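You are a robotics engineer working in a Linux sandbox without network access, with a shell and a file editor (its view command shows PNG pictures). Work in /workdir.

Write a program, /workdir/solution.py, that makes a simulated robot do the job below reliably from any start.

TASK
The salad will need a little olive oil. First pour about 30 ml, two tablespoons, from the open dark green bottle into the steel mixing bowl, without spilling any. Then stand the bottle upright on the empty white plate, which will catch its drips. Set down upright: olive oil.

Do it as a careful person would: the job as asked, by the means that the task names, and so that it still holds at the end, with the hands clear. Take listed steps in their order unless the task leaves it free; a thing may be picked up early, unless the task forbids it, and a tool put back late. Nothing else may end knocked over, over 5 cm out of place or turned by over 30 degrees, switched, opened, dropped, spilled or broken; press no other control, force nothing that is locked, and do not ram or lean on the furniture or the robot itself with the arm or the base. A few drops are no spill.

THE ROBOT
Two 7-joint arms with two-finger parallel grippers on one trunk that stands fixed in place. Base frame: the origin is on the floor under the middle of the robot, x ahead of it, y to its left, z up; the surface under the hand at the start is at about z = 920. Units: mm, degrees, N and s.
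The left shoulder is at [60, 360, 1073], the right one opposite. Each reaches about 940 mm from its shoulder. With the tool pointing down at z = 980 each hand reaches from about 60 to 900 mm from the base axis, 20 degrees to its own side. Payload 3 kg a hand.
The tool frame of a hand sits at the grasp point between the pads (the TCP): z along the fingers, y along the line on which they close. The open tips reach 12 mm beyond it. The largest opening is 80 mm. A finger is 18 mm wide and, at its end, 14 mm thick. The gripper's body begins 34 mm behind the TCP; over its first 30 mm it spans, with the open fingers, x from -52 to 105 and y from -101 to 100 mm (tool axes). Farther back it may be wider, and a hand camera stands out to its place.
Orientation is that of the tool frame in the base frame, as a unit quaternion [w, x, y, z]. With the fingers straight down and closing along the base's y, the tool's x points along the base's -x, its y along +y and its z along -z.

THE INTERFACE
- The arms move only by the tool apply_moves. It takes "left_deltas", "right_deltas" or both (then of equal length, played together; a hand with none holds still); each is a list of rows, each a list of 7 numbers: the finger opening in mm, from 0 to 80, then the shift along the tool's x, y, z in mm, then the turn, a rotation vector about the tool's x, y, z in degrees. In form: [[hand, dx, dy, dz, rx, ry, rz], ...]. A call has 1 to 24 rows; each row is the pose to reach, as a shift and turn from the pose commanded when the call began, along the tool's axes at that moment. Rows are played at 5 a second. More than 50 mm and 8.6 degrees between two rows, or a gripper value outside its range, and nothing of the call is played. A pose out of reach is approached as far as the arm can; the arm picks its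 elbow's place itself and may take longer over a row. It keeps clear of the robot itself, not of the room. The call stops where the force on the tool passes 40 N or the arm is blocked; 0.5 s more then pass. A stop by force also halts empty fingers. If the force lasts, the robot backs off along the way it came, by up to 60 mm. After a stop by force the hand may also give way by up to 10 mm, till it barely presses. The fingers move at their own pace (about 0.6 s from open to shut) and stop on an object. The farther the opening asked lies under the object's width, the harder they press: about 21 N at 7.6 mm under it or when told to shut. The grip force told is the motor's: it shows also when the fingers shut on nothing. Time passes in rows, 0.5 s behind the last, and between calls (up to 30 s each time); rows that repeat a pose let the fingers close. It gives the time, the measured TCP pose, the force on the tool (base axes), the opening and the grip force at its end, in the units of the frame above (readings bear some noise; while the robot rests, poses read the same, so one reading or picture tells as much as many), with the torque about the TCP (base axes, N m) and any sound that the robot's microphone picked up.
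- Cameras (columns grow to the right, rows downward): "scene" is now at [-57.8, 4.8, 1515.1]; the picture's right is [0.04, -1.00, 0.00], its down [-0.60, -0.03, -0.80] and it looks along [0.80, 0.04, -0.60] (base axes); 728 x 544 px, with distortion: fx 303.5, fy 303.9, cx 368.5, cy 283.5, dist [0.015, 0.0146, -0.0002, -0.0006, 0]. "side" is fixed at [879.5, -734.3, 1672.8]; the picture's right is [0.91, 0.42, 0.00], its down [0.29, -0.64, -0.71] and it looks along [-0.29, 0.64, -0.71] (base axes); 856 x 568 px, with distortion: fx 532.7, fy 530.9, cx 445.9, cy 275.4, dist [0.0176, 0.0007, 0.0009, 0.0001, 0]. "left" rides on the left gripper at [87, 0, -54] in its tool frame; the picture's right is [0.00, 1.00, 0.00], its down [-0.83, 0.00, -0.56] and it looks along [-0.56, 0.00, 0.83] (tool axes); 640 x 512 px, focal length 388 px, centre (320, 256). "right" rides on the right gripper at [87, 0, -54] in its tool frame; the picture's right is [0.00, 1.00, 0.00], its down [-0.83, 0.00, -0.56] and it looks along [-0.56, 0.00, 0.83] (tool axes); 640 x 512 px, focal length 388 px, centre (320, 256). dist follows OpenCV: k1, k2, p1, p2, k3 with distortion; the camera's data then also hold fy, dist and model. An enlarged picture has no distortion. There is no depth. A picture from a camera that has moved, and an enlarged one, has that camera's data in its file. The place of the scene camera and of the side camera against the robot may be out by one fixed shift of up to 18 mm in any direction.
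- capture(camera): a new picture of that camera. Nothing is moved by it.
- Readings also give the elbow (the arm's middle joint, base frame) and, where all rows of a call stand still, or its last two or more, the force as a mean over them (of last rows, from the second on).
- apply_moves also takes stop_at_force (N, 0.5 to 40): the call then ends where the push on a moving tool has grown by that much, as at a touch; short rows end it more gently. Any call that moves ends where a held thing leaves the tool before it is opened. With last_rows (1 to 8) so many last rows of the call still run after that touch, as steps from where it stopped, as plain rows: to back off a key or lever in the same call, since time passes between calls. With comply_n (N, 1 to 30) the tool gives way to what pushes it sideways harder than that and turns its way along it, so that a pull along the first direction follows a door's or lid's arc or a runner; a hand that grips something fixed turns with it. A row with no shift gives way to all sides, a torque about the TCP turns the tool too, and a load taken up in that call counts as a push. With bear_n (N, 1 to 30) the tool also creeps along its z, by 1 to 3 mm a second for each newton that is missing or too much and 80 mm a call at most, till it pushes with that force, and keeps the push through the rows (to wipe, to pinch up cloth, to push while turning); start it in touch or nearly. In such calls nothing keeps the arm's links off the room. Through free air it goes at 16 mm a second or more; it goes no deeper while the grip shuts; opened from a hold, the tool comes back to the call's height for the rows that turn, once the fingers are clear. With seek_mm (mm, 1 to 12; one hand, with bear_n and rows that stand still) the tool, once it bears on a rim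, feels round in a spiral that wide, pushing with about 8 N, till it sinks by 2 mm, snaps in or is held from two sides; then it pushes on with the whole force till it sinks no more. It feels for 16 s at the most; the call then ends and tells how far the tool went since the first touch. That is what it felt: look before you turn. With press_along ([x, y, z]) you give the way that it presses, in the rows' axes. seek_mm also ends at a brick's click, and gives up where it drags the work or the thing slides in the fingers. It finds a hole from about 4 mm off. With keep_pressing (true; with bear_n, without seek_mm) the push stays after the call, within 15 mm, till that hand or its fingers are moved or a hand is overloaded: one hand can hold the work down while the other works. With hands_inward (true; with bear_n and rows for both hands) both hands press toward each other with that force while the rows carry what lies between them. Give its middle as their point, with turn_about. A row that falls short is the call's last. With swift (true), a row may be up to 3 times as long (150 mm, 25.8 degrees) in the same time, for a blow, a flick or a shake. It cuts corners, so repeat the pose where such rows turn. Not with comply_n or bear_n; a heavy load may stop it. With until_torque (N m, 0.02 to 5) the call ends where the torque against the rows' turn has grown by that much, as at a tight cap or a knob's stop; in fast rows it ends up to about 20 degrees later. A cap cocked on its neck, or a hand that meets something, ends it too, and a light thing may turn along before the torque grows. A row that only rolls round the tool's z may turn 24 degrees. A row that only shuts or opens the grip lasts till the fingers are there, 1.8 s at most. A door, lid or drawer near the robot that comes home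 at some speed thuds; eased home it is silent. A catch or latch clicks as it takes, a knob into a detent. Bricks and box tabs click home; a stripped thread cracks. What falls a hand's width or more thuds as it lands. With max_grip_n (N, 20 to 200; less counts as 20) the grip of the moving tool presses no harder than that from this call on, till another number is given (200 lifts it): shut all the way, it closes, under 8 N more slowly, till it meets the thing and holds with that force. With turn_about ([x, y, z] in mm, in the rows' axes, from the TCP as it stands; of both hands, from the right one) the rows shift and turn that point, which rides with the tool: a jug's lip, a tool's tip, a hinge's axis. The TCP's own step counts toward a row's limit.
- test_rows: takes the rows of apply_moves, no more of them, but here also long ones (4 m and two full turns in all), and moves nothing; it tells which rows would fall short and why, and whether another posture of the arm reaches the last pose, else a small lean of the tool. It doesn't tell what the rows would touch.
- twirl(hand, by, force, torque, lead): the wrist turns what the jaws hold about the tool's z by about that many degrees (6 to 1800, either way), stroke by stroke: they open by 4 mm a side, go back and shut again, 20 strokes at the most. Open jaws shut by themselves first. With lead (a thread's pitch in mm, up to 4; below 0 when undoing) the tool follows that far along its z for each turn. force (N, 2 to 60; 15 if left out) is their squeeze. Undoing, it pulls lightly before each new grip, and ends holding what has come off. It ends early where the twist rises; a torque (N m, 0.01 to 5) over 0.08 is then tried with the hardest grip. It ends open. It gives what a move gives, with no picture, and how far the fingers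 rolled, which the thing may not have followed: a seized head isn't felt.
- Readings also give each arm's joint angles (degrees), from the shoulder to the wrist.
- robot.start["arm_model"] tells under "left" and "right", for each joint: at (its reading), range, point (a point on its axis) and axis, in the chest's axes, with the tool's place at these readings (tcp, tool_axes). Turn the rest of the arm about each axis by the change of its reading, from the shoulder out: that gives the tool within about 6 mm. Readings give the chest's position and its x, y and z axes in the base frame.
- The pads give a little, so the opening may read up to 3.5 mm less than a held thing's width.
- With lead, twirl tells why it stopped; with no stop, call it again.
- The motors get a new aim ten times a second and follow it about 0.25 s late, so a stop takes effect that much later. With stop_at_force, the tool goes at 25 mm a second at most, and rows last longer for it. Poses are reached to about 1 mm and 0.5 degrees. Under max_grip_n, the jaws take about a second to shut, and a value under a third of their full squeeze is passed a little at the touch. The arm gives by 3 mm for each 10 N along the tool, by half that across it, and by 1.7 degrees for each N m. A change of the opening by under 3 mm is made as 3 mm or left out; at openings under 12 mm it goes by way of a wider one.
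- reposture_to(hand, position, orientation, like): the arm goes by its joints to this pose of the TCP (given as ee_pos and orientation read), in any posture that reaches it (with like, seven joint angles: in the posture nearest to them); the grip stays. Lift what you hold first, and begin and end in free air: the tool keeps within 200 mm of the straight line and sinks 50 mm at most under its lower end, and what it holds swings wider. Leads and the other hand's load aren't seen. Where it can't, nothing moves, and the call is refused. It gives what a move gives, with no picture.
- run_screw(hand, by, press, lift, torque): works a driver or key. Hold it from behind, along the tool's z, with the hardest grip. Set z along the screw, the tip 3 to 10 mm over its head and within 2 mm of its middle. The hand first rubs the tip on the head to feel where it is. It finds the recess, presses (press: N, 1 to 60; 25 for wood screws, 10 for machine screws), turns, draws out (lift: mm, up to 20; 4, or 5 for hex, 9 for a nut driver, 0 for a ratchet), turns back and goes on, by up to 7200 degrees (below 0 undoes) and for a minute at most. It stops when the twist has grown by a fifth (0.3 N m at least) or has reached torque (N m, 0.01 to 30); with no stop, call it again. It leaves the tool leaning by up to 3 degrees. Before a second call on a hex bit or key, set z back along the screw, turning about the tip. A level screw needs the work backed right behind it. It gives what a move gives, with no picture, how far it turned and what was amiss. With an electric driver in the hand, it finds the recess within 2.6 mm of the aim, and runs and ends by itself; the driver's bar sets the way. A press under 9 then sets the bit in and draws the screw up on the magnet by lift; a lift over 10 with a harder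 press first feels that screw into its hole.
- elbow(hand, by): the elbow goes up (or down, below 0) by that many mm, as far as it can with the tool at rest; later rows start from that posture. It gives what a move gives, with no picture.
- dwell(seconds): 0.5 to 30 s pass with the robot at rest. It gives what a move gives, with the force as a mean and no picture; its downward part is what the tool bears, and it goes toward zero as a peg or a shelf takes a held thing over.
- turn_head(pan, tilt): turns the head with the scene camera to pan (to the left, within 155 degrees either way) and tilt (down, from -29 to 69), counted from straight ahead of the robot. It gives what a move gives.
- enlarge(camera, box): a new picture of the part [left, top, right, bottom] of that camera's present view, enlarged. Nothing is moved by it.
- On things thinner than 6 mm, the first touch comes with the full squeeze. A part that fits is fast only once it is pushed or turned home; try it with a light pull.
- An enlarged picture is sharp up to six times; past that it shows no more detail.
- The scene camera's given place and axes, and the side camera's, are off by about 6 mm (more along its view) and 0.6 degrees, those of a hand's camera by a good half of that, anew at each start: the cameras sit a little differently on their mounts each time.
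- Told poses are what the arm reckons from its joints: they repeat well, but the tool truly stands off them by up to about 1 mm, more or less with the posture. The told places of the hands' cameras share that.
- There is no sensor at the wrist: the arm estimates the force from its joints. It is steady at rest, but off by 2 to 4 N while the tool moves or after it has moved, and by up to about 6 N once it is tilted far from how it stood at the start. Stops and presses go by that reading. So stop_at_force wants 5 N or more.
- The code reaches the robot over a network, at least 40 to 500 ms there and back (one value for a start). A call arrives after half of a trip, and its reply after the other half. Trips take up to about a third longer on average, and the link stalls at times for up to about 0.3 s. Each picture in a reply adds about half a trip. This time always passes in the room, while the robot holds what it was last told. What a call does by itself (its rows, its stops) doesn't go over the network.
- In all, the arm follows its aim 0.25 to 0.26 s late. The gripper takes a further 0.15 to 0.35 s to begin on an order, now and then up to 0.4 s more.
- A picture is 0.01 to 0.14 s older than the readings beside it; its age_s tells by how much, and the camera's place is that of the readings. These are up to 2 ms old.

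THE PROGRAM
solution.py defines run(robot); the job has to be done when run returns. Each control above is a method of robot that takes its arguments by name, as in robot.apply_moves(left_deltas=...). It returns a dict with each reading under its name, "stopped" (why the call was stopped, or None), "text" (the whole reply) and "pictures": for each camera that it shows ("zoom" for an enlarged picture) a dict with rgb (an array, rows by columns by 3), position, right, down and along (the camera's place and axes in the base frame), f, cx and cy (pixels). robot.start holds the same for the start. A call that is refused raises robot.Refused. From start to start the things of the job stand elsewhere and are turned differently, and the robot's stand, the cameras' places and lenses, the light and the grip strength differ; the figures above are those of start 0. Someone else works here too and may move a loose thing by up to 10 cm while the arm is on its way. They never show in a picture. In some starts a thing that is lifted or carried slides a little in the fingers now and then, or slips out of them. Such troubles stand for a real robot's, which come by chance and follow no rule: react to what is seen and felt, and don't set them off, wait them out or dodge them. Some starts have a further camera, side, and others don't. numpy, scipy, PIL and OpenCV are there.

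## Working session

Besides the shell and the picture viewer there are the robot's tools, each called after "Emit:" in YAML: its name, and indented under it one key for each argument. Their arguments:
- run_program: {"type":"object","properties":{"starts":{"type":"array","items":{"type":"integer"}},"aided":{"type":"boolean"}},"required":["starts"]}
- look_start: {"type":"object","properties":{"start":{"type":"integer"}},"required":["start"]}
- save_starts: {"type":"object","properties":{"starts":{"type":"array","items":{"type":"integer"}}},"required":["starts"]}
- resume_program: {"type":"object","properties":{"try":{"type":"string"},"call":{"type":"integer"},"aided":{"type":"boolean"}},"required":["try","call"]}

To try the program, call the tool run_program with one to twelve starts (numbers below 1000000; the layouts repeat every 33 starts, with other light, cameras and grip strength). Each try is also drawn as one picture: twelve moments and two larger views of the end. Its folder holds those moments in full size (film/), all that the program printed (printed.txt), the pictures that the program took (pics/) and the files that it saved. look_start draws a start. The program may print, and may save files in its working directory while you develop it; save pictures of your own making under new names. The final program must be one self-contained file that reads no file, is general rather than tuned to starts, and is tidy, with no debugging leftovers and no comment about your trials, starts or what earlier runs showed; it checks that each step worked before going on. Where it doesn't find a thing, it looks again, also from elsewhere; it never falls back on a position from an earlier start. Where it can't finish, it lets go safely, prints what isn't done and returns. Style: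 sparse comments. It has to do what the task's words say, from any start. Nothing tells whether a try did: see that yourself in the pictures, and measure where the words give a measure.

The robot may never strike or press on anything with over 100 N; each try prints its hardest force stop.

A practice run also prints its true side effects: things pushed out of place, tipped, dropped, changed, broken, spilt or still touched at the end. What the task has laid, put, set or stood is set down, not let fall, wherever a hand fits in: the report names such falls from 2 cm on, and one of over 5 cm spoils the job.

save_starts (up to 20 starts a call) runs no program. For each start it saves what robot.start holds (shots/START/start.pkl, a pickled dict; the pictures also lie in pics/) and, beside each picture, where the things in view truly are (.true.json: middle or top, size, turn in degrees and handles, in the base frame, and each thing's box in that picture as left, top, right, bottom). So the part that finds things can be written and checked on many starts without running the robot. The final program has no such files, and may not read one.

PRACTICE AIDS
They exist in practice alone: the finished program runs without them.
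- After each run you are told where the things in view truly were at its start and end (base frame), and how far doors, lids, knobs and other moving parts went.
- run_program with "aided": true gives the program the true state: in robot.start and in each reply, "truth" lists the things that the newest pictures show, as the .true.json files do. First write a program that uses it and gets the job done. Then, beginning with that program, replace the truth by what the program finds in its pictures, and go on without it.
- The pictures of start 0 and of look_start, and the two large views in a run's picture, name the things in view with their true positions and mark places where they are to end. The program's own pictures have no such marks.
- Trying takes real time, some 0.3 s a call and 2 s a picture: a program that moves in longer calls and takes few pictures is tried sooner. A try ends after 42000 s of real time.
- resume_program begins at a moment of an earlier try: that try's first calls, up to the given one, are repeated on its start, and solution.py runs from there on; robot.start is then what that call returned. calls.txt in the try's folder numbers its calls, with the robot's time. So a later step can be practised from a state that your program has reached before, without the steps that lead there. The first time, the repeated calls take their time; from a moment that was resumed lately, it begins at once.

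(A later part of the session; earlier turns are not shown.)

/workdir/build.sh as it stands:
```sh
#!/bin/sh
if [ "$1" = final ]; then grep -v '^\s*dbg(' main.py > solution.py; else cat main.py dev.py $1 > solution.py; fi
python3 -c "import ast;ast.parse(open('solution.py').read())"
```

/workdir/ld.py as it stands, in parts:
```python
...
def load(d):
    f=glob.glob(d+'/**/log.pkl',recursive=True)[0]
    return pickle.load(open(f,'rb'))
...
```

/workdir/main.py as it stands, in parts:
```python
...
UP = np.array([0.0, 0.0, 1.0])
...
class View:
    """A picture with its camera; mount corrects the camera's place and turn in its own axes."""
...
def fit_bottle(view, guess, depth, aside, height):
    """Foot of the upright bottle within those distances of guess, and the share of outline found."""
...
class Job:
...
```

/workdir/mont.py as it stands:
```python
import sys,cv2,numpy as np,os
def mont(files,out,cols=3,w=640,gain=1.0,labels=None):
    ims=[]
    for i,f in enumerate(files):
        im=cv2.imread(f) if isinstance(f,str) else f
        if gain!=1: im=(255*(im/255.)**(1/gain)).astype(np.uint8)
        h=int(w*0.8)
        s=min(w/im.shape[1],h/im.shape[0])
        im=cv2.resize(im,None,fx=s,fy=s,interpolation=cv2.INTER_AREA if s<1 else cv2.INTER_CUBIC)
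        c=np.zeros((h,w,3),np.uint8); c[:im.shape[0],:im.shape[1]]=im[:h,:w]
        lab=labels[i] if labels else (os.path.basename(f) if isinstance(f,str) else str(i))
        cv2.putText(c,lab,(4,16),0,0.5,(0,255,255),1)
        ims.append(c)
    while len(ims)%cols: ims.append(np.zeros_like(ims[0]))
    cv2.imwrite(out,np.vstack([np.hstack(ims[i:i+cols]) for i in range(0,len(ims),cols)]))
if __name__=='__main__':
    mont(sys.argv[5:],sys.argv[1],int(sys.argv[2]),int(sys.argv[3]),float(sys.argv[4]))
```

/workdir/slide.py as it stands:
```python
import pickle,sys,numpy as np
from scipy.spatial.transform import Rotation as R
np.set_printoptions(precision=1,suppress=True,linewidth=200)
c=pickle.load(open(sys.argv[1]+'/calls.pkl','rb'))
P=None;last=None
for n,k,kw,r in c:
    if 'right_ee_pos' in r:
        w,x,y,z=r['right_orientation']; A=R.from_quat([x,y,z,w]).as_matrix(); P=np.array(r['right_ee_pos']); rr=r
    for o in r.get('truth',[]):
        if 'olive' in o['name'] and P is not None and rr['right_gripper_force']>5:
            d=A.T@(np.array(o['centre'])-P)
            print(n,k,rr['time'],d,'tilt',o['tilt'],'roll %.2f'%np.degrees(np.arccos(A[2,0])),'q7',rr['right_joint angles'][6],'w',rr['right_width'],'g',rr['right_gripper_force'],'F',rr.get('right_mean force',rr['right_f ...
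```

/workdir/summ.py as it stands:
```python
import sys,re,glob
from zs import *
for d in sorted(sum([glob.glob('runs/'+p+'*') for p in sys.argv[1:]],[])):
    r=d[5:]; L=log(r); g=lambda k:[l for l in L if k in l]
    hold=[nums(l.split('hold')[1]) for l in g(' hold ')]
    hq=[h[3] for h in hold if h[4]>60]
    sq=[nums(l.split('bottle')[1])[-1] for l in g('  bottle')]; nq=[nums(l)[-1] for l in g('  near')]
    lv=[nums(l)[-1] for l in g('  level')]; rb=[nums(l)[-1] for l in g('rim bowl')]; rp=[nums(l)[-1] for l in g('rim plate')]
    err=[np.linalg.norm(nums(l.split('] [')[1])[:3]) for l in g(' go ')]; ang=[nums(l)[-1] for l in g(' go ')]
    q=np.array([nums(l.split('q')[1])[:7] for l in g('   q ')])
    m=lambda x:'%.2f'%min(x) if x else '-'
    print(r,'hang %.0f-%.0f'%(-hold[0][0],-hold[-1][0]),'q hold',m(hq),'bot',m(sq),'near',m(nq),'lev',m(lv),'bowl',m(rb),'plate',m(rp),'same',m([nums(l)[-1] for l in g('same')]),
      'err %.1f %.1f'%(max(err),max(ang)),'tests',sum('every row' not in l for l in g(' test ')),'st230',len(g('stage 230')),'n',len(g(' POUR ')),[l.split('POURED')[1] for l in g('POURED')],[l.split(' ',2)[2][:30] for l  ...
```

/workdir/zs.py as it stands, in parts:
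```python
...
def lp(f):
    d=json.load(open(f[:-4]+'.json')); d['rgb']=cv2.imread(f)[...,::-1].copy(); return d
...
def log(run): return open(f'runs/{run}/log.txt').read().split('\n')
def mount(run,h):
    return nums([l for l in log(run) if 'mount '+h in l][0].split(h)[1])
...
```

Emit:
run_program:
  starts: [44,1,12,47]
  aided: true

```text
start 44: the program ran to its end; ended at 108 s after 124 calls; force stops 0; side effects: none; picture: runs/018_start44/film.png
truly, at the start (base frame, mm): olive oil bottle middle [827.0, -39.0, 1034.0], turned -26.0 degrees; steel mixing bowl middle [691.0, -300.0, 955.0], turned -28.0 degrees; salad plate middle [468.0, 17.0, 932.0], turned -169.0 degrees; lemon middle [750.0, 420.0, 948.0], turned -50.0 degrees; tall glass middle [680.0, 485.0, 995.0], turned -90.0 degrees
truly, at the end (base frame, mm): olive oil bottle middle [462.0, 12.0, 1040.0], turned 3.0 degrees; steel mixing bowl middle [691.0, -300.0, 955.0], turned -28.0 degrees; salad plate middle [468.0, 17.0, 932.0], turned -169.0 degrees; tall glass middle [680.0, 485.0, 995.0], turned -90.0 degrees; bottle cap middle [844.0, 603.0, 1121.0], turned -65.0 degrees; lemon middle [750.0, 420.0, 948.0], turned -50.0 degrees
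truly, parts that move: top end island unit drawer slides from 0 (shut) to 475 (open) mm: 0 at the start, 0 to 0 on the way, 0 at the end; second end island unit drawer slides from 0 (shut) to 475 (open) mm: 0 at the start, 0 to 0 on the way, 0 at the end
POURED 215.41 185.45 29.96 29.56 -0.40
Poured 30 ml; the bottle stands on the plate.

start 1: the program ran to its end; ended at 116 s after 108 calls; force stops 0; side effects: none; picture: runs/018_start1/film.png
truly, at the start (base frame, mm): olive oil bottle middle [698.0, 102.0, 1034.0], turned -101.0 degrees; steel mixing bowl middle [884.0, -183.0, 955.0], turned -145.0 degrees; salad plate middle [449.0, 255.0, 932.0], turned 179.0 degrees; top end island unit drawer middle [607.0, -110.0, 788.0], slid to 0.0 (shut 0.0, open 475.0)
truly, at the end (base frame, mm): olive oil bottle middle [448.0, 256.0, 1040.0], turned -81.0 degrees; steel mixing bowl middle [884.0, -183.0, 955.0], turned -145.0 degrees; salad plate middle [449.0, 255.0, 932.0], turned 179.0 degrees; tall glass middle [680.0, 585.0, 995.0], turned -90.0 degrees
truly, parts that move: top end island unit drawer slides from 0 (shut) to 475 (open) mm: 0 at the start, 0 to 0 on the way, 0 at the end; second end island unit drawer slides from 0 (shut) to 475 (open) mm: 0 at the start, 0 to 0 on the way, 0 at the end
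POURED 207.90 179.50 28.41 30.53 2.12
Poured 28 ml; the bottle stands on the plate.

start 12: the program ran to its end; ended at 119 s after 110 calls; force stops 0; side effects: none; picture: runs/018_start12/film.png
truly, at the start (base frame, mm): olive oil bottle middle [673.0, -91.0, 1034.0], turned -44.0 degrees; steel mixing bowl middle [805.0, -322.0, 955.0], turned 31.0 degrees; salad plate middle [650.0, 198.0, 932.0], turned -95.0 degrees
truly, at the end (base frame, mm): olive oil bottle middle [646.0, 193.0, 1040.0], turned -22.0 degrees; steel mixing bowl middle [805.0, -322.0, 955.0], turned 31.0 degrees; salad plate middle [650.0, 198.0, 932.0], turned -95.0 degrees; tall glass middle [730.0, 485.0, 995.0], turned -90.0 degrees; bottle cap middle [894.0, 603.0, 1121.0], turned -65.0 degrees; lemon middle [800.0, 420.0, 948.0], turned -50.0 degrees
truly, parts that move: top end island unit drawer slides from 0 (shut) to 475 (open) mm: 0 at the start, 0 to 0 on the way, 0 at the end; second end island unit drawer slides from 0 (shut) to 475 (open) mm: 0 at the start, 0 to 0 on the way, 0 at the end
POURED 155.94 124.86 31.09 29.65 -1.44
Poured 31 ml; the bottle stands on the plate.

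start 47: the program ran to its end; ended at 149 s after 100 calls; force stops 0; side effects: none; picture: runs/018_start47/film.png
truly, at the start (base frame, mm): olive oil bottle middle [749.0, 47.0, 1034.0], turned -92.0 degrees; steel mixing bowl middle [710.0, -347.0, 955.0], turned 37.0 degrees; salad plate middle [485.0, 247.0, 932.0], turned -48.0 degrees; top end island unit drawer middle [607.0, -160.0, 788.0], slid to 0.0 (shut 0.0, open 475.0)
truly, at the end (base frame, mm): olive oil bottle middle [484.0, 248.0, 1040.0], turned -68.0 degrees; steel mixing bowl middle [710.0, -347.0, 955.0], turned 37.0 degrees; salad plate middle [485.0, 247.0, 932.0], turned -48.0 degrees; tall glass middle [680.0, 535.0, 995.0], turned -90.0 degrees; lemon middle [750.0, 470.0, 948.0], turned -50.0 degrees; bottle cap middle [844.0, 653.0, 1121.0], turned -65.0 degrees
truly, parts that move: top end island unit drawer slides from 0 (shut) to 475 (open) mm: 0 at the start, 0 to 0 on the way, 0 at the end; second end island unit drawer slides from 0 (shut) to 475 (open) mm: 0 at the start, 0 to 0 on the way, 0 at the end
POURED 178.07 145.42 32.64 29.20 -3.45
Poured 33 ml; the bottle stands on the plate.
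```

```bash
cd /workdir && python3 summ.py 018 && cat > ov_moved.py <<'EOF'

# override: first views are withheld, and the remembered places are put 100 mm off
_sv=Job.survey; _lc=Job.locate; _fb=Job.face_bowl; _fp=Job.face_plate; _ci=Job.close_in
def _locate(self,kind,*views):
    if kind not in self.places: views=()
    return _lc(self,kind,*views)
def _survey(self):
    _sv(self); self.places['bottle']=self.places['bottle']+np.array([-70.,70,0])
def _face_bowl(self):
    if not hasattr(self,'o1'): self.o1=1; self.places['bowl']=self.places['bowl']+np.array([-70.,70,0])
    return _fb(self)
def _face_plate(self):
    if not hasattr(self,'o2'): self.o2=1; self.places['plate']=self.places['plate']+np.array([70.,-70,0])
    return _fp(self)
Job.locate=_locate; Job.survey=_survey; Job.face_bowl=_face_bowl; Job.face_plate=_face_plate
EOF
./build.sh ov_moved.py
```

```text
018_start1 hang 96-98 q hold 0.69 bot 0.88 near 0.84 lev 1.00 bowl 1.00 plate 0.86 same 0.98 err 3.5 0.6 tests 0 st230 1 n 21 [' 207.90 179.50 28.41 30.53 2.12'] []
018_start12 hang 96-123 q hold 0.49 bot 0.83 near 0.68 lev 0.91 bowl 0.70 plate 0.71 same 0.96 err 2.5 0.5 tests 0 st230 1 n 22 [' 155.94 124.86 31.09 29.65 -1.44'] []
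018_start44 hang 96-114 q hold 0.69 bot 0.98 near 0.81 lev 0.94 bowl 0.84 plate 0.86 same 0.93 err 2.7 0.4 tests 0 st230 1 n 27 [' 215.41 185.45 29.96 29.56 -0.40'] []
018_start47 hang 97-97 q hold 0.71 bot 0.93 near 0.84 lev 0.84 bowl 0.64 plate 0.88 same 0.95 err 2.2 0.6 tests 0 st230 1 n 17 [' 178.07 145.42 32.64 29.20 -3.45'] []
```

Emit:
run_program:
  starts: [48,49,50]
  aided: true

```text
start 48: the program ran to its end; ended at 167 s after 202 calls; force stops 0; side effects: none; picture: runs/019_start48/film.png
truly, at the start (base frame, mm): olive oil bottle middle [654.0, 50.0, 1034.0], turned 174.0 degrees; steel mixing bowl middle [738.0, -216.0, 955.0], turned -12.0 degrees; salad plate middle [584.0, 308.0, 932.0], turned -90.0 degrees
truly, at the end (base frame, mm): olive oil bottle middle [583.0, 309.0, 1040.0], turned -168.0 degrees; steel mixing bowl middle [738.0, -216.0, 955.0], turned -12.0 degrees; salad plate middle [584.0, 308.0, 932.0], turned -90.0 degrees; tall glass middle [680.0, 585.0, 995.0], turned -90.0 degrees; lemon middle [750.0, 520.0, 948.0], turned -50.0 degrees; bottle cap middle [844.0, 703.0, 1121.0], turned -65.0 degrees
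truly, parts that move: top end island unit drawer slides from 0 (shut) to 475 (open) mm: 0 at the start, 0 to 0 on the way, 0 at the end; second end island unit drawer slides from 0 (shut) to 475 (open) mm: 0 at the start, 0 to 0 on the way, 0 at the end
POURED None None 30.79 30.79 0.00
Poured 31 ml; the bottle stands on the plate.

start 49: the program ran to its end; ended at 163 s after 110 calls; force stops 0; side effects: none; picture: runs/019_start49/film.png
truly, at the start (base frame, mm): olive oil bottle middle [727.0, 5.0, 1034.0], turned 43.0 degrees; steel mixing bowl middle [678.0, -310.0, 955.0], turned -108.0 degrees; salad plate middle [563.0, 314.0, 932.0], turned -56.0 degrees
truly, at the end (base frame, mm): olive oil bottle middle [563.0, 311.0, 1040.0], turned 65.0 degrees; steel mixing bowl middle [678.0, -310.0, 955.0], turned -108.0 degrees; salad plate middle [563.0, 314.0, 932.0], turned -56.0 degrees; tall glass middle [730.0, 535.0, 995.0], turned -90.0 degrees; lemon middle [800.0, 470.0, 948.0], turned -50.0 degrees; bottle cap middle [894.0, 653.0, 1121.0], turned -65.0 degrees
truly, parts that move: top end island unit drawer slides from 0 (shut) to 475 (open) mm: 0 at the start, 0 to 0 on the way, 0 at the end; second end island unit drawer slides from 0 (shut) to 475 (open) mm: 0 at the start, 0 to 0 on the way, 0 at the end
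POURED 217.38 189.05 28.33 29.63 1.31
Poured 28 ml; the bottle stands on the plate.

start 50: the program ran to its end; ended at 145 s after 118 calls; force stops 0; side effects: none; picture: runs/019_start50/film.png
truly, at the start (base frame, mm): olive oil bottle middle [706.0, 9.0, 1034.0], turned -174.0 degrees; steel mixing bowl middle [797.0, -261.0, 955.0], turned -79.0 degrees; salad plate middle [524.0, 162.0, 932.0], turned -2.0 degrees; tall glass middle [730.0, 485.0, 995.0], turned -90.0 degrees; lemon middle [800.0, 420.0, 948.0], turned -50.0 degrees
truly, at the end (base frame, mm): olive oil bottle middle [523.0, 159.0, 1040.0], turned -155.0 degrees; steel mixing bowl middle [797.0, -261.0, 955.0], turned -79.0 degrees; salad plate middle [524.0, 162.0, 932.0], turned -2.0 degrees; tall glass middle [730.0, 485.0, 995.0], turned -90.0 degrees; bottle cap middle [894.0, 603.0, 1121.0], turned -65.0 degrees; lemon middle [800.0, 420.0, 948.0], turned -50.0 degrees
truly, parts that move: top end island unit drawer slides from 0 (shut) to 475 (open) mm: 0 at the start, 0 to 0 on the way, 0 at the end; second end island unit drawer slides from 0 (shut) to 475 (open) mm: 0 at the start, 0 to 0 on the way, 0 at the end
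POURED 167.76 139.09 28.66 29.96 1.30
Poured 29 ml; the bottle stands on the plate.
```

```bash
cd /workdir && python3 summ.py 019; grep -v '   q \|truth' runs/019_start48/log.txt | cut -c1-170 | sed -n 1,110p; ls runs/019_start48/pics | grep png | head -40
```

```text
019_start48 hang 96-147 q hold 0.31 bot 0.92 near 0.76 lev 0.18 bowl 0.75 plate 0.73 same 0.96 err 3.5 0.7 tests 0 st230 2 n 53 [' None None 30.79 30.79 0.00'] []
019_start49 hang 97-114 q hold 0.48 bot 0.93 near 0.83 lev 0.81 bowl 0.71 plate 0.60 same 0.97 err 2.4 0.4 tests 0 st230 2 n 16 [' 217.38 189.05 28.33 29.63 1.31'] []
019_start50 hang 96-97 q hold 0.64 bot 0.80 near 0.67 lev 0.85 bowl 1.00 plate 0.73 same 0.96 err 2.2 0.5 tests 0 st230 2 n 20 [' 167.76 139.09 28.66 29.96 1.30'] []
1 1.7 go right [ 499.8 -230.  1329.6] [-0.2  0.  -0.4] 0.16
2 4.5 go left [ 541.1  307.4 1321.5] [-0.    0.22 -0.43] 0.12
3 4.5 mount right [ 0.64 -0.97  2.94 -0.04  0.01 -0.15]
4 4.5 mount left [-0.79  3.29 -4.25  0.01 -0.02  0.25]
5 4.5   rim bowl [ 736.51 -231.45  117.26] 0.75
5 4.5 FOUND bowl [ 736.51 -231.45  920.  ]
6 4.5   rim plate [578.54 295.56 106.74] 1.00
6 4.5 FOUND plate [578.54 295.56 920.  ]
7 4.5   bottle [654.99  39.43 915.15] 0.92
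7 4.5 FOUND bottle [654.99  39.43 920.  ]
9 9.9 test every row is in reach
10 10.8 go right [ 660.3 -129.4 1330.3] [ 0.1 -0.3 -0.2] 0.00
11 14.3 go right [ 353.6  100.3 1235.3] [-1.5 -1.9 -0.7] 0.14
12 15.7 go right [ 355.6  102.1 1146.4] [ 0.5 -0.1  0.4] 0.14
13 15.7   bottle [656.24  50.51 918.25] 0.93
13 15.7 stage 230 [656.24  50.51 920.  ] [ 0.   61.13 69.37]
14 15.7 test every row is in reach
15 17.6 go right [ 355.5  102.3 1236. ] [-0.1  0.2  0. ] 0.20
16 18.9 go right [ 427.5   72.1 1236. ] [ 0.21 -0.27  0.  ] 0.29
17 20.3 go right [ 426.5   72.2 1146.6] [-0.79 -0.17  0.6 ] 0.22
18 20.3   bottle [654.84  51.01 919.25] 0.93
18 20.3 stage 230 [654.84  51.01 920.  ] [ 0.   -0.37 -1.45]
19 22.8 go right [ 506.1   66.5 1015.7] [ 0.58  1.23 -0.3 ] 0.22
20 22.8   bottle [654.47  51.22 919.54] 0.94
20 22.8 stage 150 [654.47  51.22 920.  ] [ 0.   -0.17 -0.39]
21 25.9 go right [ 589.8   57.1 1015.8] [ 0.04 -0.29 -0.2 ] 0.32
22 25.9   near [653.82  50.7  920.01] 0.92
22 25.9 stage 65 [653.82  50.7  920.  ] [ 0.    0.57 -0.6 ]
23 27.6 go right [ 627.9   52.6 1015.7] [-0.03 -0.57 -0.3 ] 0.13
24 27.6   near [653.87  50.81 919.71] 0.76
24 27.6 stage 26 [653.87  50.81 920.  ] [ 0.   -0.11  0.04]
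25 28.8 go right [ 629.6   54.1 1016.2] [-0.38  1.01  0.2 ] 0.39
27 30.8 hold [-96.21  -0.03   7.04] 0.73 80.00
30 35.9 hold [-90.22  -3.7    6.5 ] 0.59 75.70
31 39.0 go right [ 720.1 -120.7 1209.9] [ 0.1 -0.7 -0.1] 0.23
32 39.0 hold [-125.68   -2.37   12.65] 0.31 75.70
33 39.0 hold [-96.6    2.5    5.25] 0.39 75.70
34 43.2 go left [ 705.1  128.8 1174.6] [ 0.92 -0.02  1.  ] 0.32
36 43.2   level [-3.45 -0.  ] 0.33
36 43.2   level [-8.72 -0.01] 1.00
37 43.2   level [-3.53 -0.  ] 0.34
37 43.2   level [-8.6 -0. ] 0.96
37 43.2 OIL [None, None]
38 45.4 go left [ 769.4  126.2 1173. ] [-0.69  0.26 -0.6 ] 0.17
40 45.4   level [-3.4   0.02] 0.34
40 45.4   level [-8.28  0.01] 0.86
41 45.4   level [-3.43 -0.  ] 0.37
41 45.4   level [-8.39 -0.  ] 0.95
41 45.4 OIL [None, None]
42 47.9 go left [ 647.7  117.6 1173.4] [-0.41  0.18 -0.2 ] 0.28
44 47.9   level [-3.08  0.01] 0.38
44 47.9   level [-8.2   0.01] 0.92
45 47.9   level [-3.11  0.  ] 0.42
45 47.9   level [-8.16  0.  ] 0.91
45 47.9 OIL [None, None]
46 51.2 go right [ 584.2 -299.2 1166. ] [-0.73  0.    1.  ] 0.18
47 52.9 go left [ 592.1  105.7 1283.8] [ 0.31 -0.45  0.64] 0.17
48 52.9   rim bowl [ 736.64 -211.43  113.69] 0.80
49 55.3 go left [ 541.6  307.8 1322.1] [0.5  0.62 0.17] 0.23
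49 55.3   rim bowl [ 736.64 -211.43  113.69] 0.80
49 55.3 FOUND bowl [ 736.64 -211.43  920.  ]
50 56.9 go right [ 641.5 -340.4 1165.1] [-0.18 -0.06  0.1 ] 0.10
51 59.6 go left [ 631.    45.3 1281.7] [-0.37 -0.38 -1.46] 0.37
52 59.6   rim bowl [ 737.18 -212.23  113.59] 0.82
53 59.6 hold [-125.29   -0.57    6.34] 0.36 75.70
54 59.6 hold [-125.24   -0.58    6.26] 0.33 75.70
55 61.9 go right [ 642.6 -340.9 1165.1] [0.53 0.11 0.1 ] 0.26
56 65.1 go right [ 641.5 -340.9 1111.2] [-0.57  0.11  0.2 ] 0.42
57 65.1   same 0.96
57 65.1   raw 0.00
58 66.4 go right [ 642.1 -341.2 1104.6] [ 0.03 -0.19 -0.4 ] 0.70
59 66.4   same 0.97
59 66.4   raw -0.04
59 66.4 POUR 80.00 0.00 0.00
61 67.4   same 0.97
61 67.4   raw 0.14
61 67.4 POUR 80.40 0.14 0.06
63 68.5   same 0.97
63 68.5   raw 0.10
63 68.5 POUR 80.79 0.10 0.04
65 69.5   same 0.97
65 69.5   raw -0.05
65 69.5 POUR 81.19 0.00 0.00
67 70.6   same 0.97
67 70.6   raw -0.03
67 70.6 POUR 81.59 0.00 0.00
69 71.6   same 0.97
69 71.6   raw 0.05
69 71.6 POUR 81.99 0.05 0.00
71 72.7   same 0.97
71 72.7   raw -0.01
71 72.7 POUR 82.39 0.00 0.00
73 73.7   same 0.97
73 73.7   raw 0.11
73 73.7 POUR 82.79 0.11 0.03
75 74.7   same 0.97
75 74.7   raw 0.17
75 74.7 POUR 83.18 0.17 0.06
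77 75.8   same 0.97
77 75.8   raw 0.01
77 75.8 POUR 83.57 0.01 0.00
79 76.8   same 0.97
79 76.8   raw 0.09
79 76.8 POUR 83.97 0.09 0.00
81 77.9   same 0.97
81 77.9   raw 0.25
81 77.9 POUR 84.37 0.25 0.07
83 78.9   same 0.97
83 78.9   raw 0.12
83 78.9 POUR 84.76 0.12 0.03
000_left.png
000_right.png
000_scene.png
000_side.png
003_right.png
004_left.png
005_scene.png
006_scene.png
007_scene.png
014_right.png
020_right.png
022_right.png
025_right.png
027_right.png
030_right.png
034_right.png
037_right.png
038_right.png
041_left.png
042_zoom.png
043_zoom.png
045_left.png
046_zoom.png
047_zoom.png
049_left.png
050_zoom.png
051_zoom.png
055_left.png
060_left.png
061_right.png
062_right.png
066_zoom.png
069_zoom.png
071_zoom.png
073_zoom.png
075_zoom.png
077_zoom.png
080_zoom.png
082_zoom.png
084_zoom.png
```

```bash
cd /workdir && grep ' hold \| down \|SLIP' runs/019_start48/log.txt; python3 slide.py runs/019_start48 | head -60; P=runs/019_start48/pics; python3 mont.py m.png 3 520 0.7 $P/030_right.png $P/034_right.png $P/037_right.png $P/041_left.png $P/042_zoom.png $P/061_right.png
```

```text
27 30.8 hold [-96.21  -0.03   7.04] 0.73 80.00
30 35.9 hold [-90.22  -3.7    6.5 ] 0.59 75.70
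32 39.0 hold [-125.68   -2.37   12.65] 0.31 75.70
33 39.0 hold [-96.6    2.5    5.25] 0.39 75.70
53 59.6 hold [-125.29   -0.57    6.34] 0.36 75.70
54 59.6 hold [-125.24   -0.58    6.26] 0.33 75.70
170 134.0 hold [-125.04    0.3     5.98] 0.44 75.70
188 151.6 hold [-147.14   -1.66    7.67] 0.69 74.90
191 153.4 hold [-147.3    -1.51    7.31] 0.80 74.90
193 153.4 hold [-147.39   -1.41    7.46] 0.76 74.90
196 159.4 hold [-147.31   -1.39    7.13] 0.77 74.90
196 159.4 down 1 [583.19 310.93 926.69]
28 apply_moves 33.2 [17.6 -0.6  6.6] tilt 0 roll 0.18 q7 -38.9 w 76.0 g 34.0 F [-5.76, -6.01, -0.23] z 1016.4
29 apply_moves 35.9 [-31.    0.2   5.9] tilt 0 roll 0.18 q7 -49.5 w 75.7 g 34.2 F [-4.8, -4.6, -3.5] z 1141.0
30 capture 35.9 [-31.    0.2   5.9] tilt 0 roll 0.18 q7 -49.5 w 75.7 g 34.2 F [-4.8, -4.6, -3.5] z 1141.0
31 apply_moves 39.0 [-30.9  -0.7   5.9] tilt 0 roll 0.23 q7 -54.3 w 75.7 g 34.5 F [-3.4, -2.6, -3.7] z 1209.9
32 capture 39.0 [-30.9  -0.7   5.9] tilt 0 roll 0.23 q7 -54.3 w 75.7 g 34.5 F [-3.4, -2.6, -3.7] z 1209.9
33 capture 39.0 [-30.9  -0.7   5.9] tilt 0 roll 0.23 q7 -54.3 w 75.7 g 34.5 F [-3.4, -2.6, -3.7] z 1209.9
34 apply_moves 43.2 [-30.8  -0.6   6.1] tilt 0 roll 0.29 q7 -54.3 w 75.7 g 33.5 F [-5.3, -3.4, -2.3] z 1209.8
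35 capture 43.2 [-30.8  -0.6   6.1] tilt 0 roll 0.29 q7 -54.3 w 75.7 g 33.5 F [-5.3, -3.4, -2.3] z 1209.8
36 enlarge 43.2 [-30.8  -0.6   6.1] tilt 0 roll 0.29 q7 -54.3 w 75.7 g 33.5 F [-5.3, -3.4, -2.3] z 1209.8
37 enlarge 43.2 [-30.8  -0.6   6.1] tilt 0 roll 0.29 q7 -54.3 w 75.7 g 33.5 F [-5.3, -3.4, -2.3] z 1209.8
38 apply_moves 45.4 [-31.   -0.6   5.9] tilt 0 roll 0.18 q7 -54.3 w 75.7 g 33.9 F [-4.4, -3.7, -3.5] z 1210.0
39 capture 45.4 [-31.   -0.6   5.9] tilt 0 roll 0.18 q7 -54.3 w 75.7 g 33.9 F [-4.4, -3.7, -3.5] z 1210.0
40 enlarge 45.4 [-31.   -0.6   5.9] tilt 0 roll 0.18 q7 -54.3 w 75.7 g 33.9 F [-4.4, -3.7, -3.5] z 1210.0
41 enlarge 45.4 [-31.   -0.6   5.9] tilt 0 roll 0.18 q7 -54.3 w 75.7 g 33.9 F [-4.4, -3.7, -3.5] z 1210.0
42 apply_moves 47.9 [-30.9  -0.6   6.3] tilt 0 roll 0.18 q7 -54.3 w 75.7 g 34.2 F [-4.5, -4.7, -3.4] z 1209.9
43 capture 47.9 [-30.9  -0.6   6.3] tilt 0 roll 0.18 q7 -54.3 w 75.7 g 34.2 F [-4.5, -4.7, -3.4] z 1209.9
44 enlarge 47.9 [-30.9  -0.6   6.3] tilt 0 roll 0.18 q7 -54.3 w 75.7 g 34.2 F [-4.5, -4.7, -3.4] z 1209.9
45 enlarge 47.9 [-30.9  -0.6   6.3] tilt 0 roll 0.18 q7 -54.3 w 75.7 g 34.2 F [-4.5, -4.7, -3.4] z 1209.9
46 apply_moves 51.2 [-31.   -0.2   6.5] tilt 0 roll 0.18 q7 -41.6 w 75.7 g 33.9 F [-4.0, -4.5, -1.4] z 1166.0
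47 apply_moves 52.9 [-30.7  -0.6   6.6] tilt 0 roll 0.26 q7 -41.6 w 75.7 g 34.5 F [-5.0, -4.0, -4.2] z 1165.7
48 capture 52.9 [-30.7  -0.6   6.6] tilt 0 roll 0.26 q7 -41.6 w 75.7 g 34.5 F [-5.0, -4.0, -4.2] z 1165.7
49 apply_moves 55.3 [-30.7  -0.5   6.6] tilt 0 roll 0.18 q7 -41.6 w 75.7 g 33.6 F [-4.2, -2.5, -4.0] z 1165.7
50 apply_moves 56.9 [-31.1   0.1   6.6] tilt 0 roll nan q7 -42.0 w 75.7 g 33.6 F [-3.6, -4.4, -1.9] z 1165.1
51 apply_moves 59.6 [-31.2  -0.3   6.7] tilt 0 roll nan q7 -42.0 w 75.7 g 33.8 F [-5.2, -3.2, -3.7] z 1165.2
52 capture 59.6 [-31.2  -0.3   6.7] tilt 0 roll nan q7 -42.0 w 75.7 g 33.8 F [-5.2, -3.2, -3.7] z 1165.2
53 capture 59.6 [-31.2  -0.3   6.7] tilt 0 roll nan q7 -42.0 w 75.7 g 33.8 F [-5.2, -3.2, -3.7] z 1165.2
54 capture 59.6 [-31.2  -0.3   6.7] tilt 0 roll nan q7 -42.0 w 75.7 g 33.8 F [-5.2, -3.2, -3.7] z 1165.2
55 apply_moves 61.9 [-31.1  -0.3   6.3] tilt 0 roll 0.11 q7 -42.4 w 75.7 g 34.0 F [-4.3, -4.8, -3.6] z 1165.1
56 apply_moves 65.1 [-30.3  -0.7   5.7] tilt 72 roll 71.65 q7 -107.1 w 75.7 g 33.6 F [-3.9, -4.6, -2.2] z 1111.2
57 enlarge 65.1 [-29.8  -0.9   6.5] tilt 72 roll 71.65 q7 -107.1 w 75.7 g 33.6 F [-3.9, -4.6, -2.2] z 1111.2
58 apply_moves 66.4 [-30.7  -0.6   6.4] tilt 81 roll 80.54 q7 -115.4 w 75.7 g 33.8 F [-4.5, -3.2, -2.8] z 1104.6
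59 enlarge 66.4 [-29.9  -0.7   5.8] tilt 81 roll 80.54 q7 -115.4 w 75.7 g 33.8 F [-4.5, -3.2, -2.8] z 1104.6
60 apply_moves 67.4 [-30.3  -0.7   7. ] tilt 81 roll 81.04 q7 -115.9 w 75.7 g 34.2 F [-4.4, -4.1, -2.6] z 1104.4
61 enlarge 67.4 [-30.3  -0.7   7. ] tilt 81 roll 81.04 q7 -115.9 w 75.7 g 34.2 F [-4.4, -4.1, -2.6] z 1104.4
62 apply_moves 68.5 [-30.2  -0.7   6.9] tilt 81 roll 81.04 q7 -115.8 w 75.7 g 34.3 F [-4.3, -4.2, -2.6] z 1104.4
63 enlarge 68.5 [-30.2  -0.7   6.9] tilt 81 roll 81.04 q7 -115.8 w 75.7 g 34.3 F [-4.3, -4.2, -2.6] z 1104.4
64 apply_moves 69.5 [-30.1   0.1   6.8] tilt 82 roll 81.47 q7 -116.4 w 75.7 g 33.7 F [-5.4, -3.8, -3.3] z 1104.4
65 enlarge 69.5 [-30.1   0.1   6.8] tilt 82 roll 81.47 q7 -116.4 w 75.7 g 33.7 F [-5.4, -3.8, -3.3] z 1104.4
66 apply_moves 70.6 [-30.2  -0.3   6.7] tilt 82 roll 82.02 q7 -116.9 w 75.7 g 34.3 F [-5.4, -3.1, -3.0] z 1104.5
67 enlarge 70.6 [-30.2  -0.3   6.7] tilt 82 roll 82.02 q7 -116.9 w 75.7 g 34.3 F [-5.4, -3.1, -3.0] z 1104.5
68 apply_moves 71.6 [-30.1  -0.3   6.7] tilt 83 roll 82.60 q7 -117.5 w 75.7 g 34.1 F [-4.9, -3.6, -3.0] z 1104.2
69 enlarge 71.6 [-30.1  -0.3   6.7] tilt 83 roll 82.60 q7 -117.5 w 75.7 g 34.1 F [-4.9, -3.6, -3.0] z 1104.2
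70 apply_moves 72.7 [-30.1  -0.3   6.8] tilt 83 roll 82.52 q7 -117.5 w 75.7 g 33.8 F [-4.8, -3.8, -3.0] z 1104.2
71 enlarge 72.7 [-30.1  -0.3   6.8] tilt 83 roll 82.52 q7 -117.5 w 75.7 g 33.8 F [-4.8, -3.8, -3.0] z 1104.2
72 apply_moves 73.7 [-30.2  -0.6   6.8] tilt 83 roll 83.00 q7 -118.0 w 75.7 g 34.3 F [-4.2, -4.6, -2.8] z 1104.3
73 enlarge 73.7 [-30.2  -0.6   6.8] tilt 83 roll 83.00 q7 -118.0 w 75.7 g 34.3 F [-4.2, -4.6, -2.8] z 1104.3
74 apply_moves 74.7 [-30.2   0.1   6.6] tilt 84 roll 83.58 q7 -118.5 w 75.7 g 33.6 F [-4.3, -5.3, -2.9] z 1104.3
75 enlarge 74.7 [-30.2   0.1   6.6] tilt 84 roll 83.58 q7 -118.5 w 75.7 g 33.6 F [-4.3, -5.3, -2.9] z 1104.3
76 apply_moves 75.8 [-30.2  -0.2   6.5] tilt 84 roll 84.09 q7 -119.1 w 75.7 g 34.6 F [-4.2, -3.9, -3.0] z 1104.3
77 enlarge 75.8 [-30.2  -0.2   6.5] tilt 84 roll 84.09 q7 -119.1 w 75.7 g 34.6 F [-4.2, -3.9, -3.0] z 1104.3
78 apply_moves 76.8 [-30.2  -0.2   6.5] tilt 84 roll 84.09 q7 -119.1 w 75.7 g 34.0 F [-4.3, -4.0, -2.9] z 1104.3
79 enlarge 76.8 [-30.2  -0.2   6.5] tilt 84 roll 84.09 q7 -119.1 w 75.7 g 34.0 F [-4.3, -4.0, -2.9] z 1104.3
80 apply_moves 77.9 [-30.2  -0.5   6.4] tilt 85 roll 84.59 q7 -119.6 w 75.7 g 33.9 F [-5.2, -3.3, -2.1] z 1104.4
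81 enlarge 77.9 [-30.2  -0.5   6.4] tilt 85 roll 84.59 q7 -119.6 w 75.7 g 33.9 F [-5.2, -3.3, -2.1] z 1104.4
82 apply_moves 78.9 [-30.1   0.2   6.3] tilt 85 roll 85.14 q7 -120.2 w 75.7 g 34.3 F [-4.8, -4.6, -2.7] z 1104.4
83 enlarge 78.9 [-30.1   0.2   6.3] tilt 85 roll 85.14 q7 -120.2 w 75.7 g 34.3 F [-4.8, -4.6, -2.7] z 1104.4
84 apply_moves 80.0 [-30.2   0.1   6.3] tilt 86 roll 85.37 q7 -120.2 w 75.7 g 34.3 F [-5.0, -5.3, -3.0] z 1104.3
85 enlarge 80.0 [-30.2   0.1   6.3] tilt 86 roll 85.37 q7 -120.2 w 75.7 g 34.3 F [-5.0, -5.3, -3.0] z 1104.3
86 apply_moves 81.0 [-30.1  -0.2   6.1] tilt 86 roll 86.02 q7 -120.7 w 75.7 g 34.2 F [-4.2, -3.9, -3.6] z 1104.3
87 enlarge 81.0 [-30.1  -0.2   6.1] tilt 86 roll 86.02 q7 -120.7 w 75.7 g 34.2 F [-4.2, -3.9, -3.6] z 1104.3/workdir/slide.py:12: RuntimeWarning: invalid value encountered in arccos
  print(n,k,rr['time'],d,'tilt',o['tilt'],'roll %.2f'%np.degrees(np.arccos(A[2,0])),'q7',rr['right_joint angles'][6],'w',rr['right_width'],'g',rr['right_gripper_force'],'F',rr.get('right_mean force',rr['right_ft_force']),'z',P[2])
Exception ignored on flushing sys.stdout:
BrokenPipeError: [Errno 32] Broken pipe
```

View /workdir/m.png

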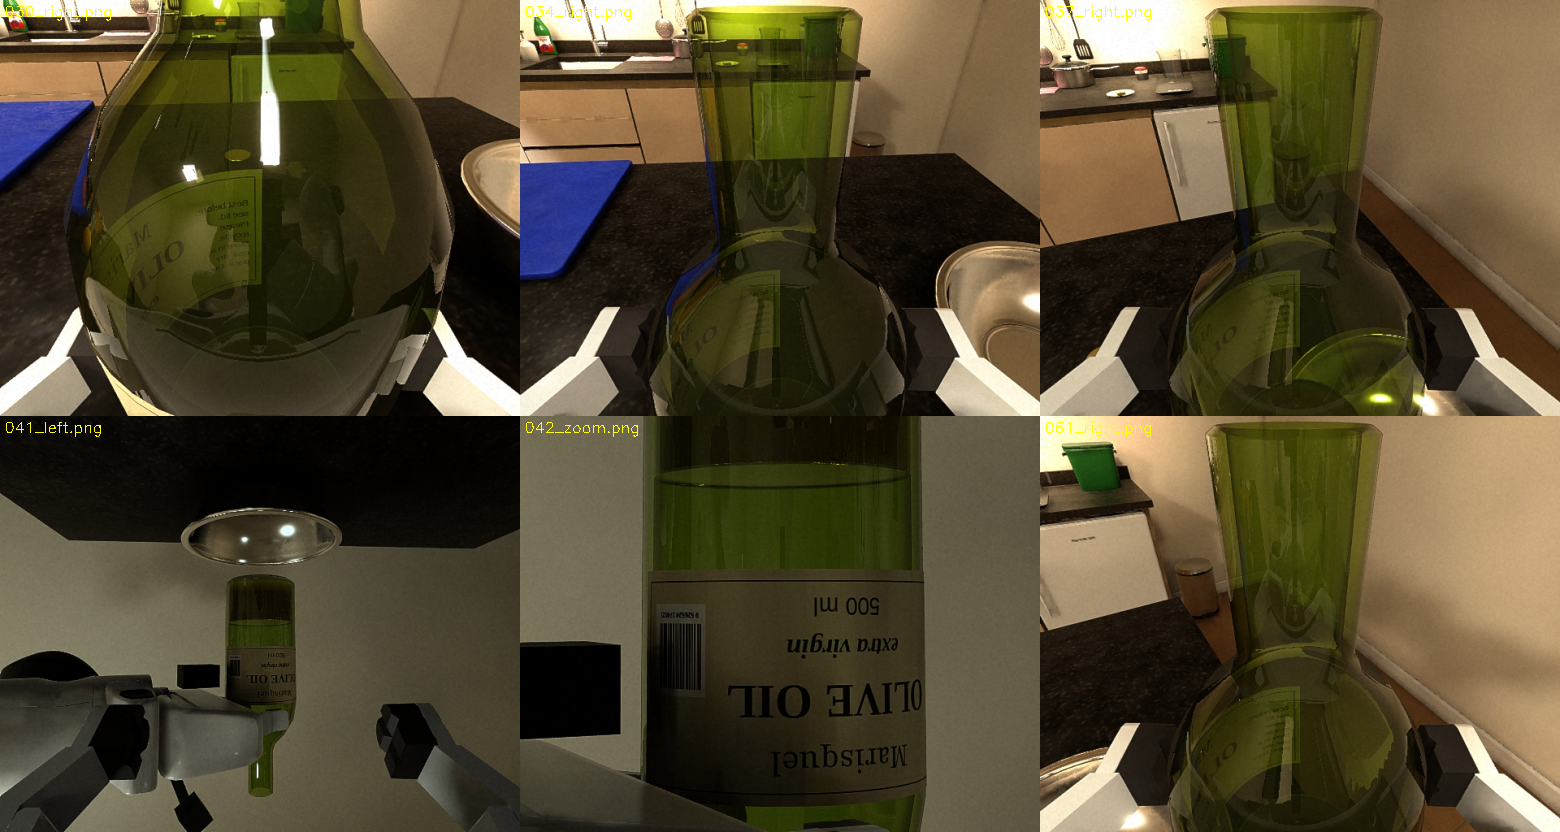

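```bash
cd /workdir && cat > holdset.py <<'EOF'
import glob,pickle,os
from zs import *
def holdset(pattern='01[1-9]*'):
    out=[]
    for d in sorted(sum([glob.glob('runs/'+p) for p in pattern.split()],[])):
        r=d[5:]
        if not os.path.exists(d+'/calls.pkl'): continue
        C=pickle.load(open(d+'/calls.pkl','rb')); L=log(r)
        hn={int(l.split()[0]) for l in L if ' hold ' in l}
        pics=sorted(glob.glob(d+'/pics/*_right.png'))[1:]; i=0; last=None
        try: m=mount(r,'right'); assert len(m)==6
        except Exception: continue
        for n,k,kw,rep in C:
            if 'right_ee_pos' in rep: last=rep
            if k=='capture' and kw['camera']=='right':
                f=pics[i]; i+=1
                t=[o for o in rep.get('truth',[]) if 'olive' in o['name']]
                if n in hn and t:
                    w,x,y,z=last['right_orientation']
                    out.append(dict(run=r,n=n,f=f,m=m,place=np.array(last['right_ee_pos']),axes=Rotation.from_quat([x,y,z,w]).as_matrix(),width=last['right_width'],foot=np.array(t[0]['centre'])-114*UP))
    return out
EOF
cat > h1.py <<'EOF'
from holdset import *
from multiprocessing import Pool as MP
import time
S=holdset()
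def one(s):
    v=View(lp(s['f']),s['m']); res=[]
    for hang in range(90,165,10):
        foot,q=fit_bottle(v,s['place']+6.5*s['axes'][:,2]-hang*UP,8,4,6)
        res.append((q,*(s['axes'].T@(foot-s['place']))))
    return np.array(res)
if __name__=='__main__':
    print(len(S),os.cpu_count())
    with MP() as p: R=p.map(one,S)
    for s,r in zip(S,R):
        th=s['place'][2]-s['foot'][2]; b=r[np.argmax(r[:,0])]; good=np.abs(-r[:,1]-th)<5
        qg=r[good,0].max() if good.any() else 0; qb=r[~good,0].max()
        if qg-qb<0.2 or qg<0.5: print(s['run'],s['n'],'true %.0f'%th,'w',s['width'],'good %.2f bad %.2f'%(qg,qb),r[~good][np.argmax(r[~good,0])][1:].round(1))
EOF
time python3 h1.py; sed -n 1,5p main.py >/dev/null; grep -n "^dbg\|^def dbg" main.py zs.py
```

```text
263 2
011_start1 116 true 104 w 75.9 good 0.76 bad 0.59 [-95.1   3.2  11.5]
011_start12 94 true 106 w 76.0 good 0.55 bad 0.39 [-113.8    0.8    5.2]
012_start33 83 true 109 w 76.0 good 0.62 bad 0.47 [-114.8   -0.6    9.4]
013_start1 91 true 138 w 75.9 good 0.63 bad 0.55 [-132.6    1.3    8.3]
013_start1 98 true 145 w 75.9 good 0.61 bad 0.53 [-119.5   -1.2    9.7]
013_start1 106 true 151 w 73.4 good 0.51 bad 0.49 [-105.9    0.5    2.3]
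013_start1 114 true 158 w 70.6 good 0.48 bad 0.49 [-163.9   -2.1   16.7]
014_start12 105 true 126 w 75.9 good 0.68 bad 0.49 [-134.     2.1    6.6]
015_start1 24 true 205 w 49.0 good 0.00 bad 0.46 [-165.4   -0.2   15.3]
015_start1 25 true 205 w 49.0 good 0.00 bad 0.39 [-1.126e+02  2.000e-01 -1.000e-01]
015_start1 126 true 117 w 75.9 good 0.52 bad 0.42 [-104.8   -0.9   12.3]
015_start1 130 true 117 w 75.9 good 0.47 bad 0.43 [-92.    1.4   3.3]
015_start19 108 true 96 w 77.6 good 0.59 bad 0.43 [-104.5    3.3   10.6]
015_start19 111 true 97 w 77.6 good 0.49 bad 0.54 [-103.8    3.1   10.9]
015_start9 101 true 111 w 77.5 good 0.72 bad 0.53 [-105.6    2.9    2.7]
016_start35 88 true 97 w 76.6 good 0.72 bad 0.54 [-101.9   -0.7    6.9]
016_start37 98 true 126 w 75.9 good 0.61 bad 0.43 [-116.     1.4   11.7]
016_start37 108 true 126 w 75.9 good 0.56 bad 0.56 [-93.8   1.8   5.7]
016_start37 111 true 126 w 75.9 good 0.59 bad 0.42 [-135.1   -1.2   11.4]
016_start39 24 true 96 w 77.7 good 0.67 bad 0.48 [-102.6   -1.8    9.1]
016_start39 34 true 96 w 77.7 good 0.63 bad 0.50 [-103.8   -2.4   10.2]
016_start39 93 true 95 w 77.5 good 0.62 bad 0.52 [-104.6   -1.3    8.9]
016_start39 97 true 96 w 77.5 good 0.62 bad 0.55 [-103.    -1.5    8.7]
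016_start43 111 true 106 w 75.9 good 0.58 bad 0.39 [-123.3   -3.5   13.5]
016_start43 115 true 106 w 75.9 good 0.58 bad 0.40 [-112.2   -0.4    9.1]
017_start44 68 true 204 w 26.6 good 0.00 bad 0.43 [-138.3   -4.8   16. ]
017_start44 69 true 204 w 26.6 good 0.00 bad 0.47 [-138.4   -5.2   15.8]
017_start46 153 true 95 w 77.7 good 0.72 bad 0.55 [-103.4   -2.5    9.8]
018_start12 86 true 112 w 76.0 good 0.65 bad 0.50 [-164.    -2.1    2.2]
018_start12 99 true 123 w 76.0 good 0.52 bad 0.40 [-116.1    1.1   12.9]
018_start12 101 true 123 w 76.0 good 0.53 bad 0.40 [-107.7    3.1   11. ]
018_start12 104 true 122 w 76.0 good 0.53 bad 0.42 [-114.7    0.7   12. ]
019_start48 27 true 96 w 80.0 good 0.75 bad 0.55 [-161.     3.     2.7]
019_start48 30 true 145 w 75.7 good 0.62 bad 0.45 [-132.6   -1.4    7. ]
019_start48 54 true 145 w 75.7 good 0.53 bad 0.40 [-134.5   -1.     8.1]
019_start48 188 true 148 w 74.9 good 0.70 bad 0.60 [-89.8   1.9   7.5]
019_start48 191 true 148 w 74.9 good 0.77 bad 0.63 [-154.1    0.3   15.5]
019_start48 193 true 148 w 74.9 good 0.80 bad 0.66 [-154.3    0.4   15.8]
019_start48 196 true 148 w 74.9 good 0.78 bad 0.59 [-153.7    0.4   15.4]
019_start49 96 true 108 w 76.0 good 0.58 bad 0.46 [-97.   -0.4   6.7]
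real	2m24.013s
user	4m31.404s
sys	0m14.165s
```

```bash
cd /workdir && ls runs/019_start48/pics/*left.png runs/016_start37/pics/*left.png | xargs -n1 basename | tr '\n' ' '; A=($(ls runs/019_start48/pics/*left.png)); B=($(ls runs/016_start37/pics/*left.png)); python3 mont.py m.png 4 400 0.6 ${A[1]} ${A[2]} ${A[6]} ${A[-3]} ${B[1]} ${B[2]} ${B[3]} ${B[-3]} $(ls runs/018_start1/pics/*left.png | sed -n '2,4p;7p')
```

```text
000_left.png 004_left.png 033_left.png 039_left.png 114_left.png 119_left.png 124_left.png 127_left.png 137_left.png 000_left.png 004_left.png 041_left.png 045_left.png 049_left.png 055_left.png 060_left.png 193_left.png 198_left.png 202_left.png 207_left.png 212_left.png 215_left.png 226_left.png 
```

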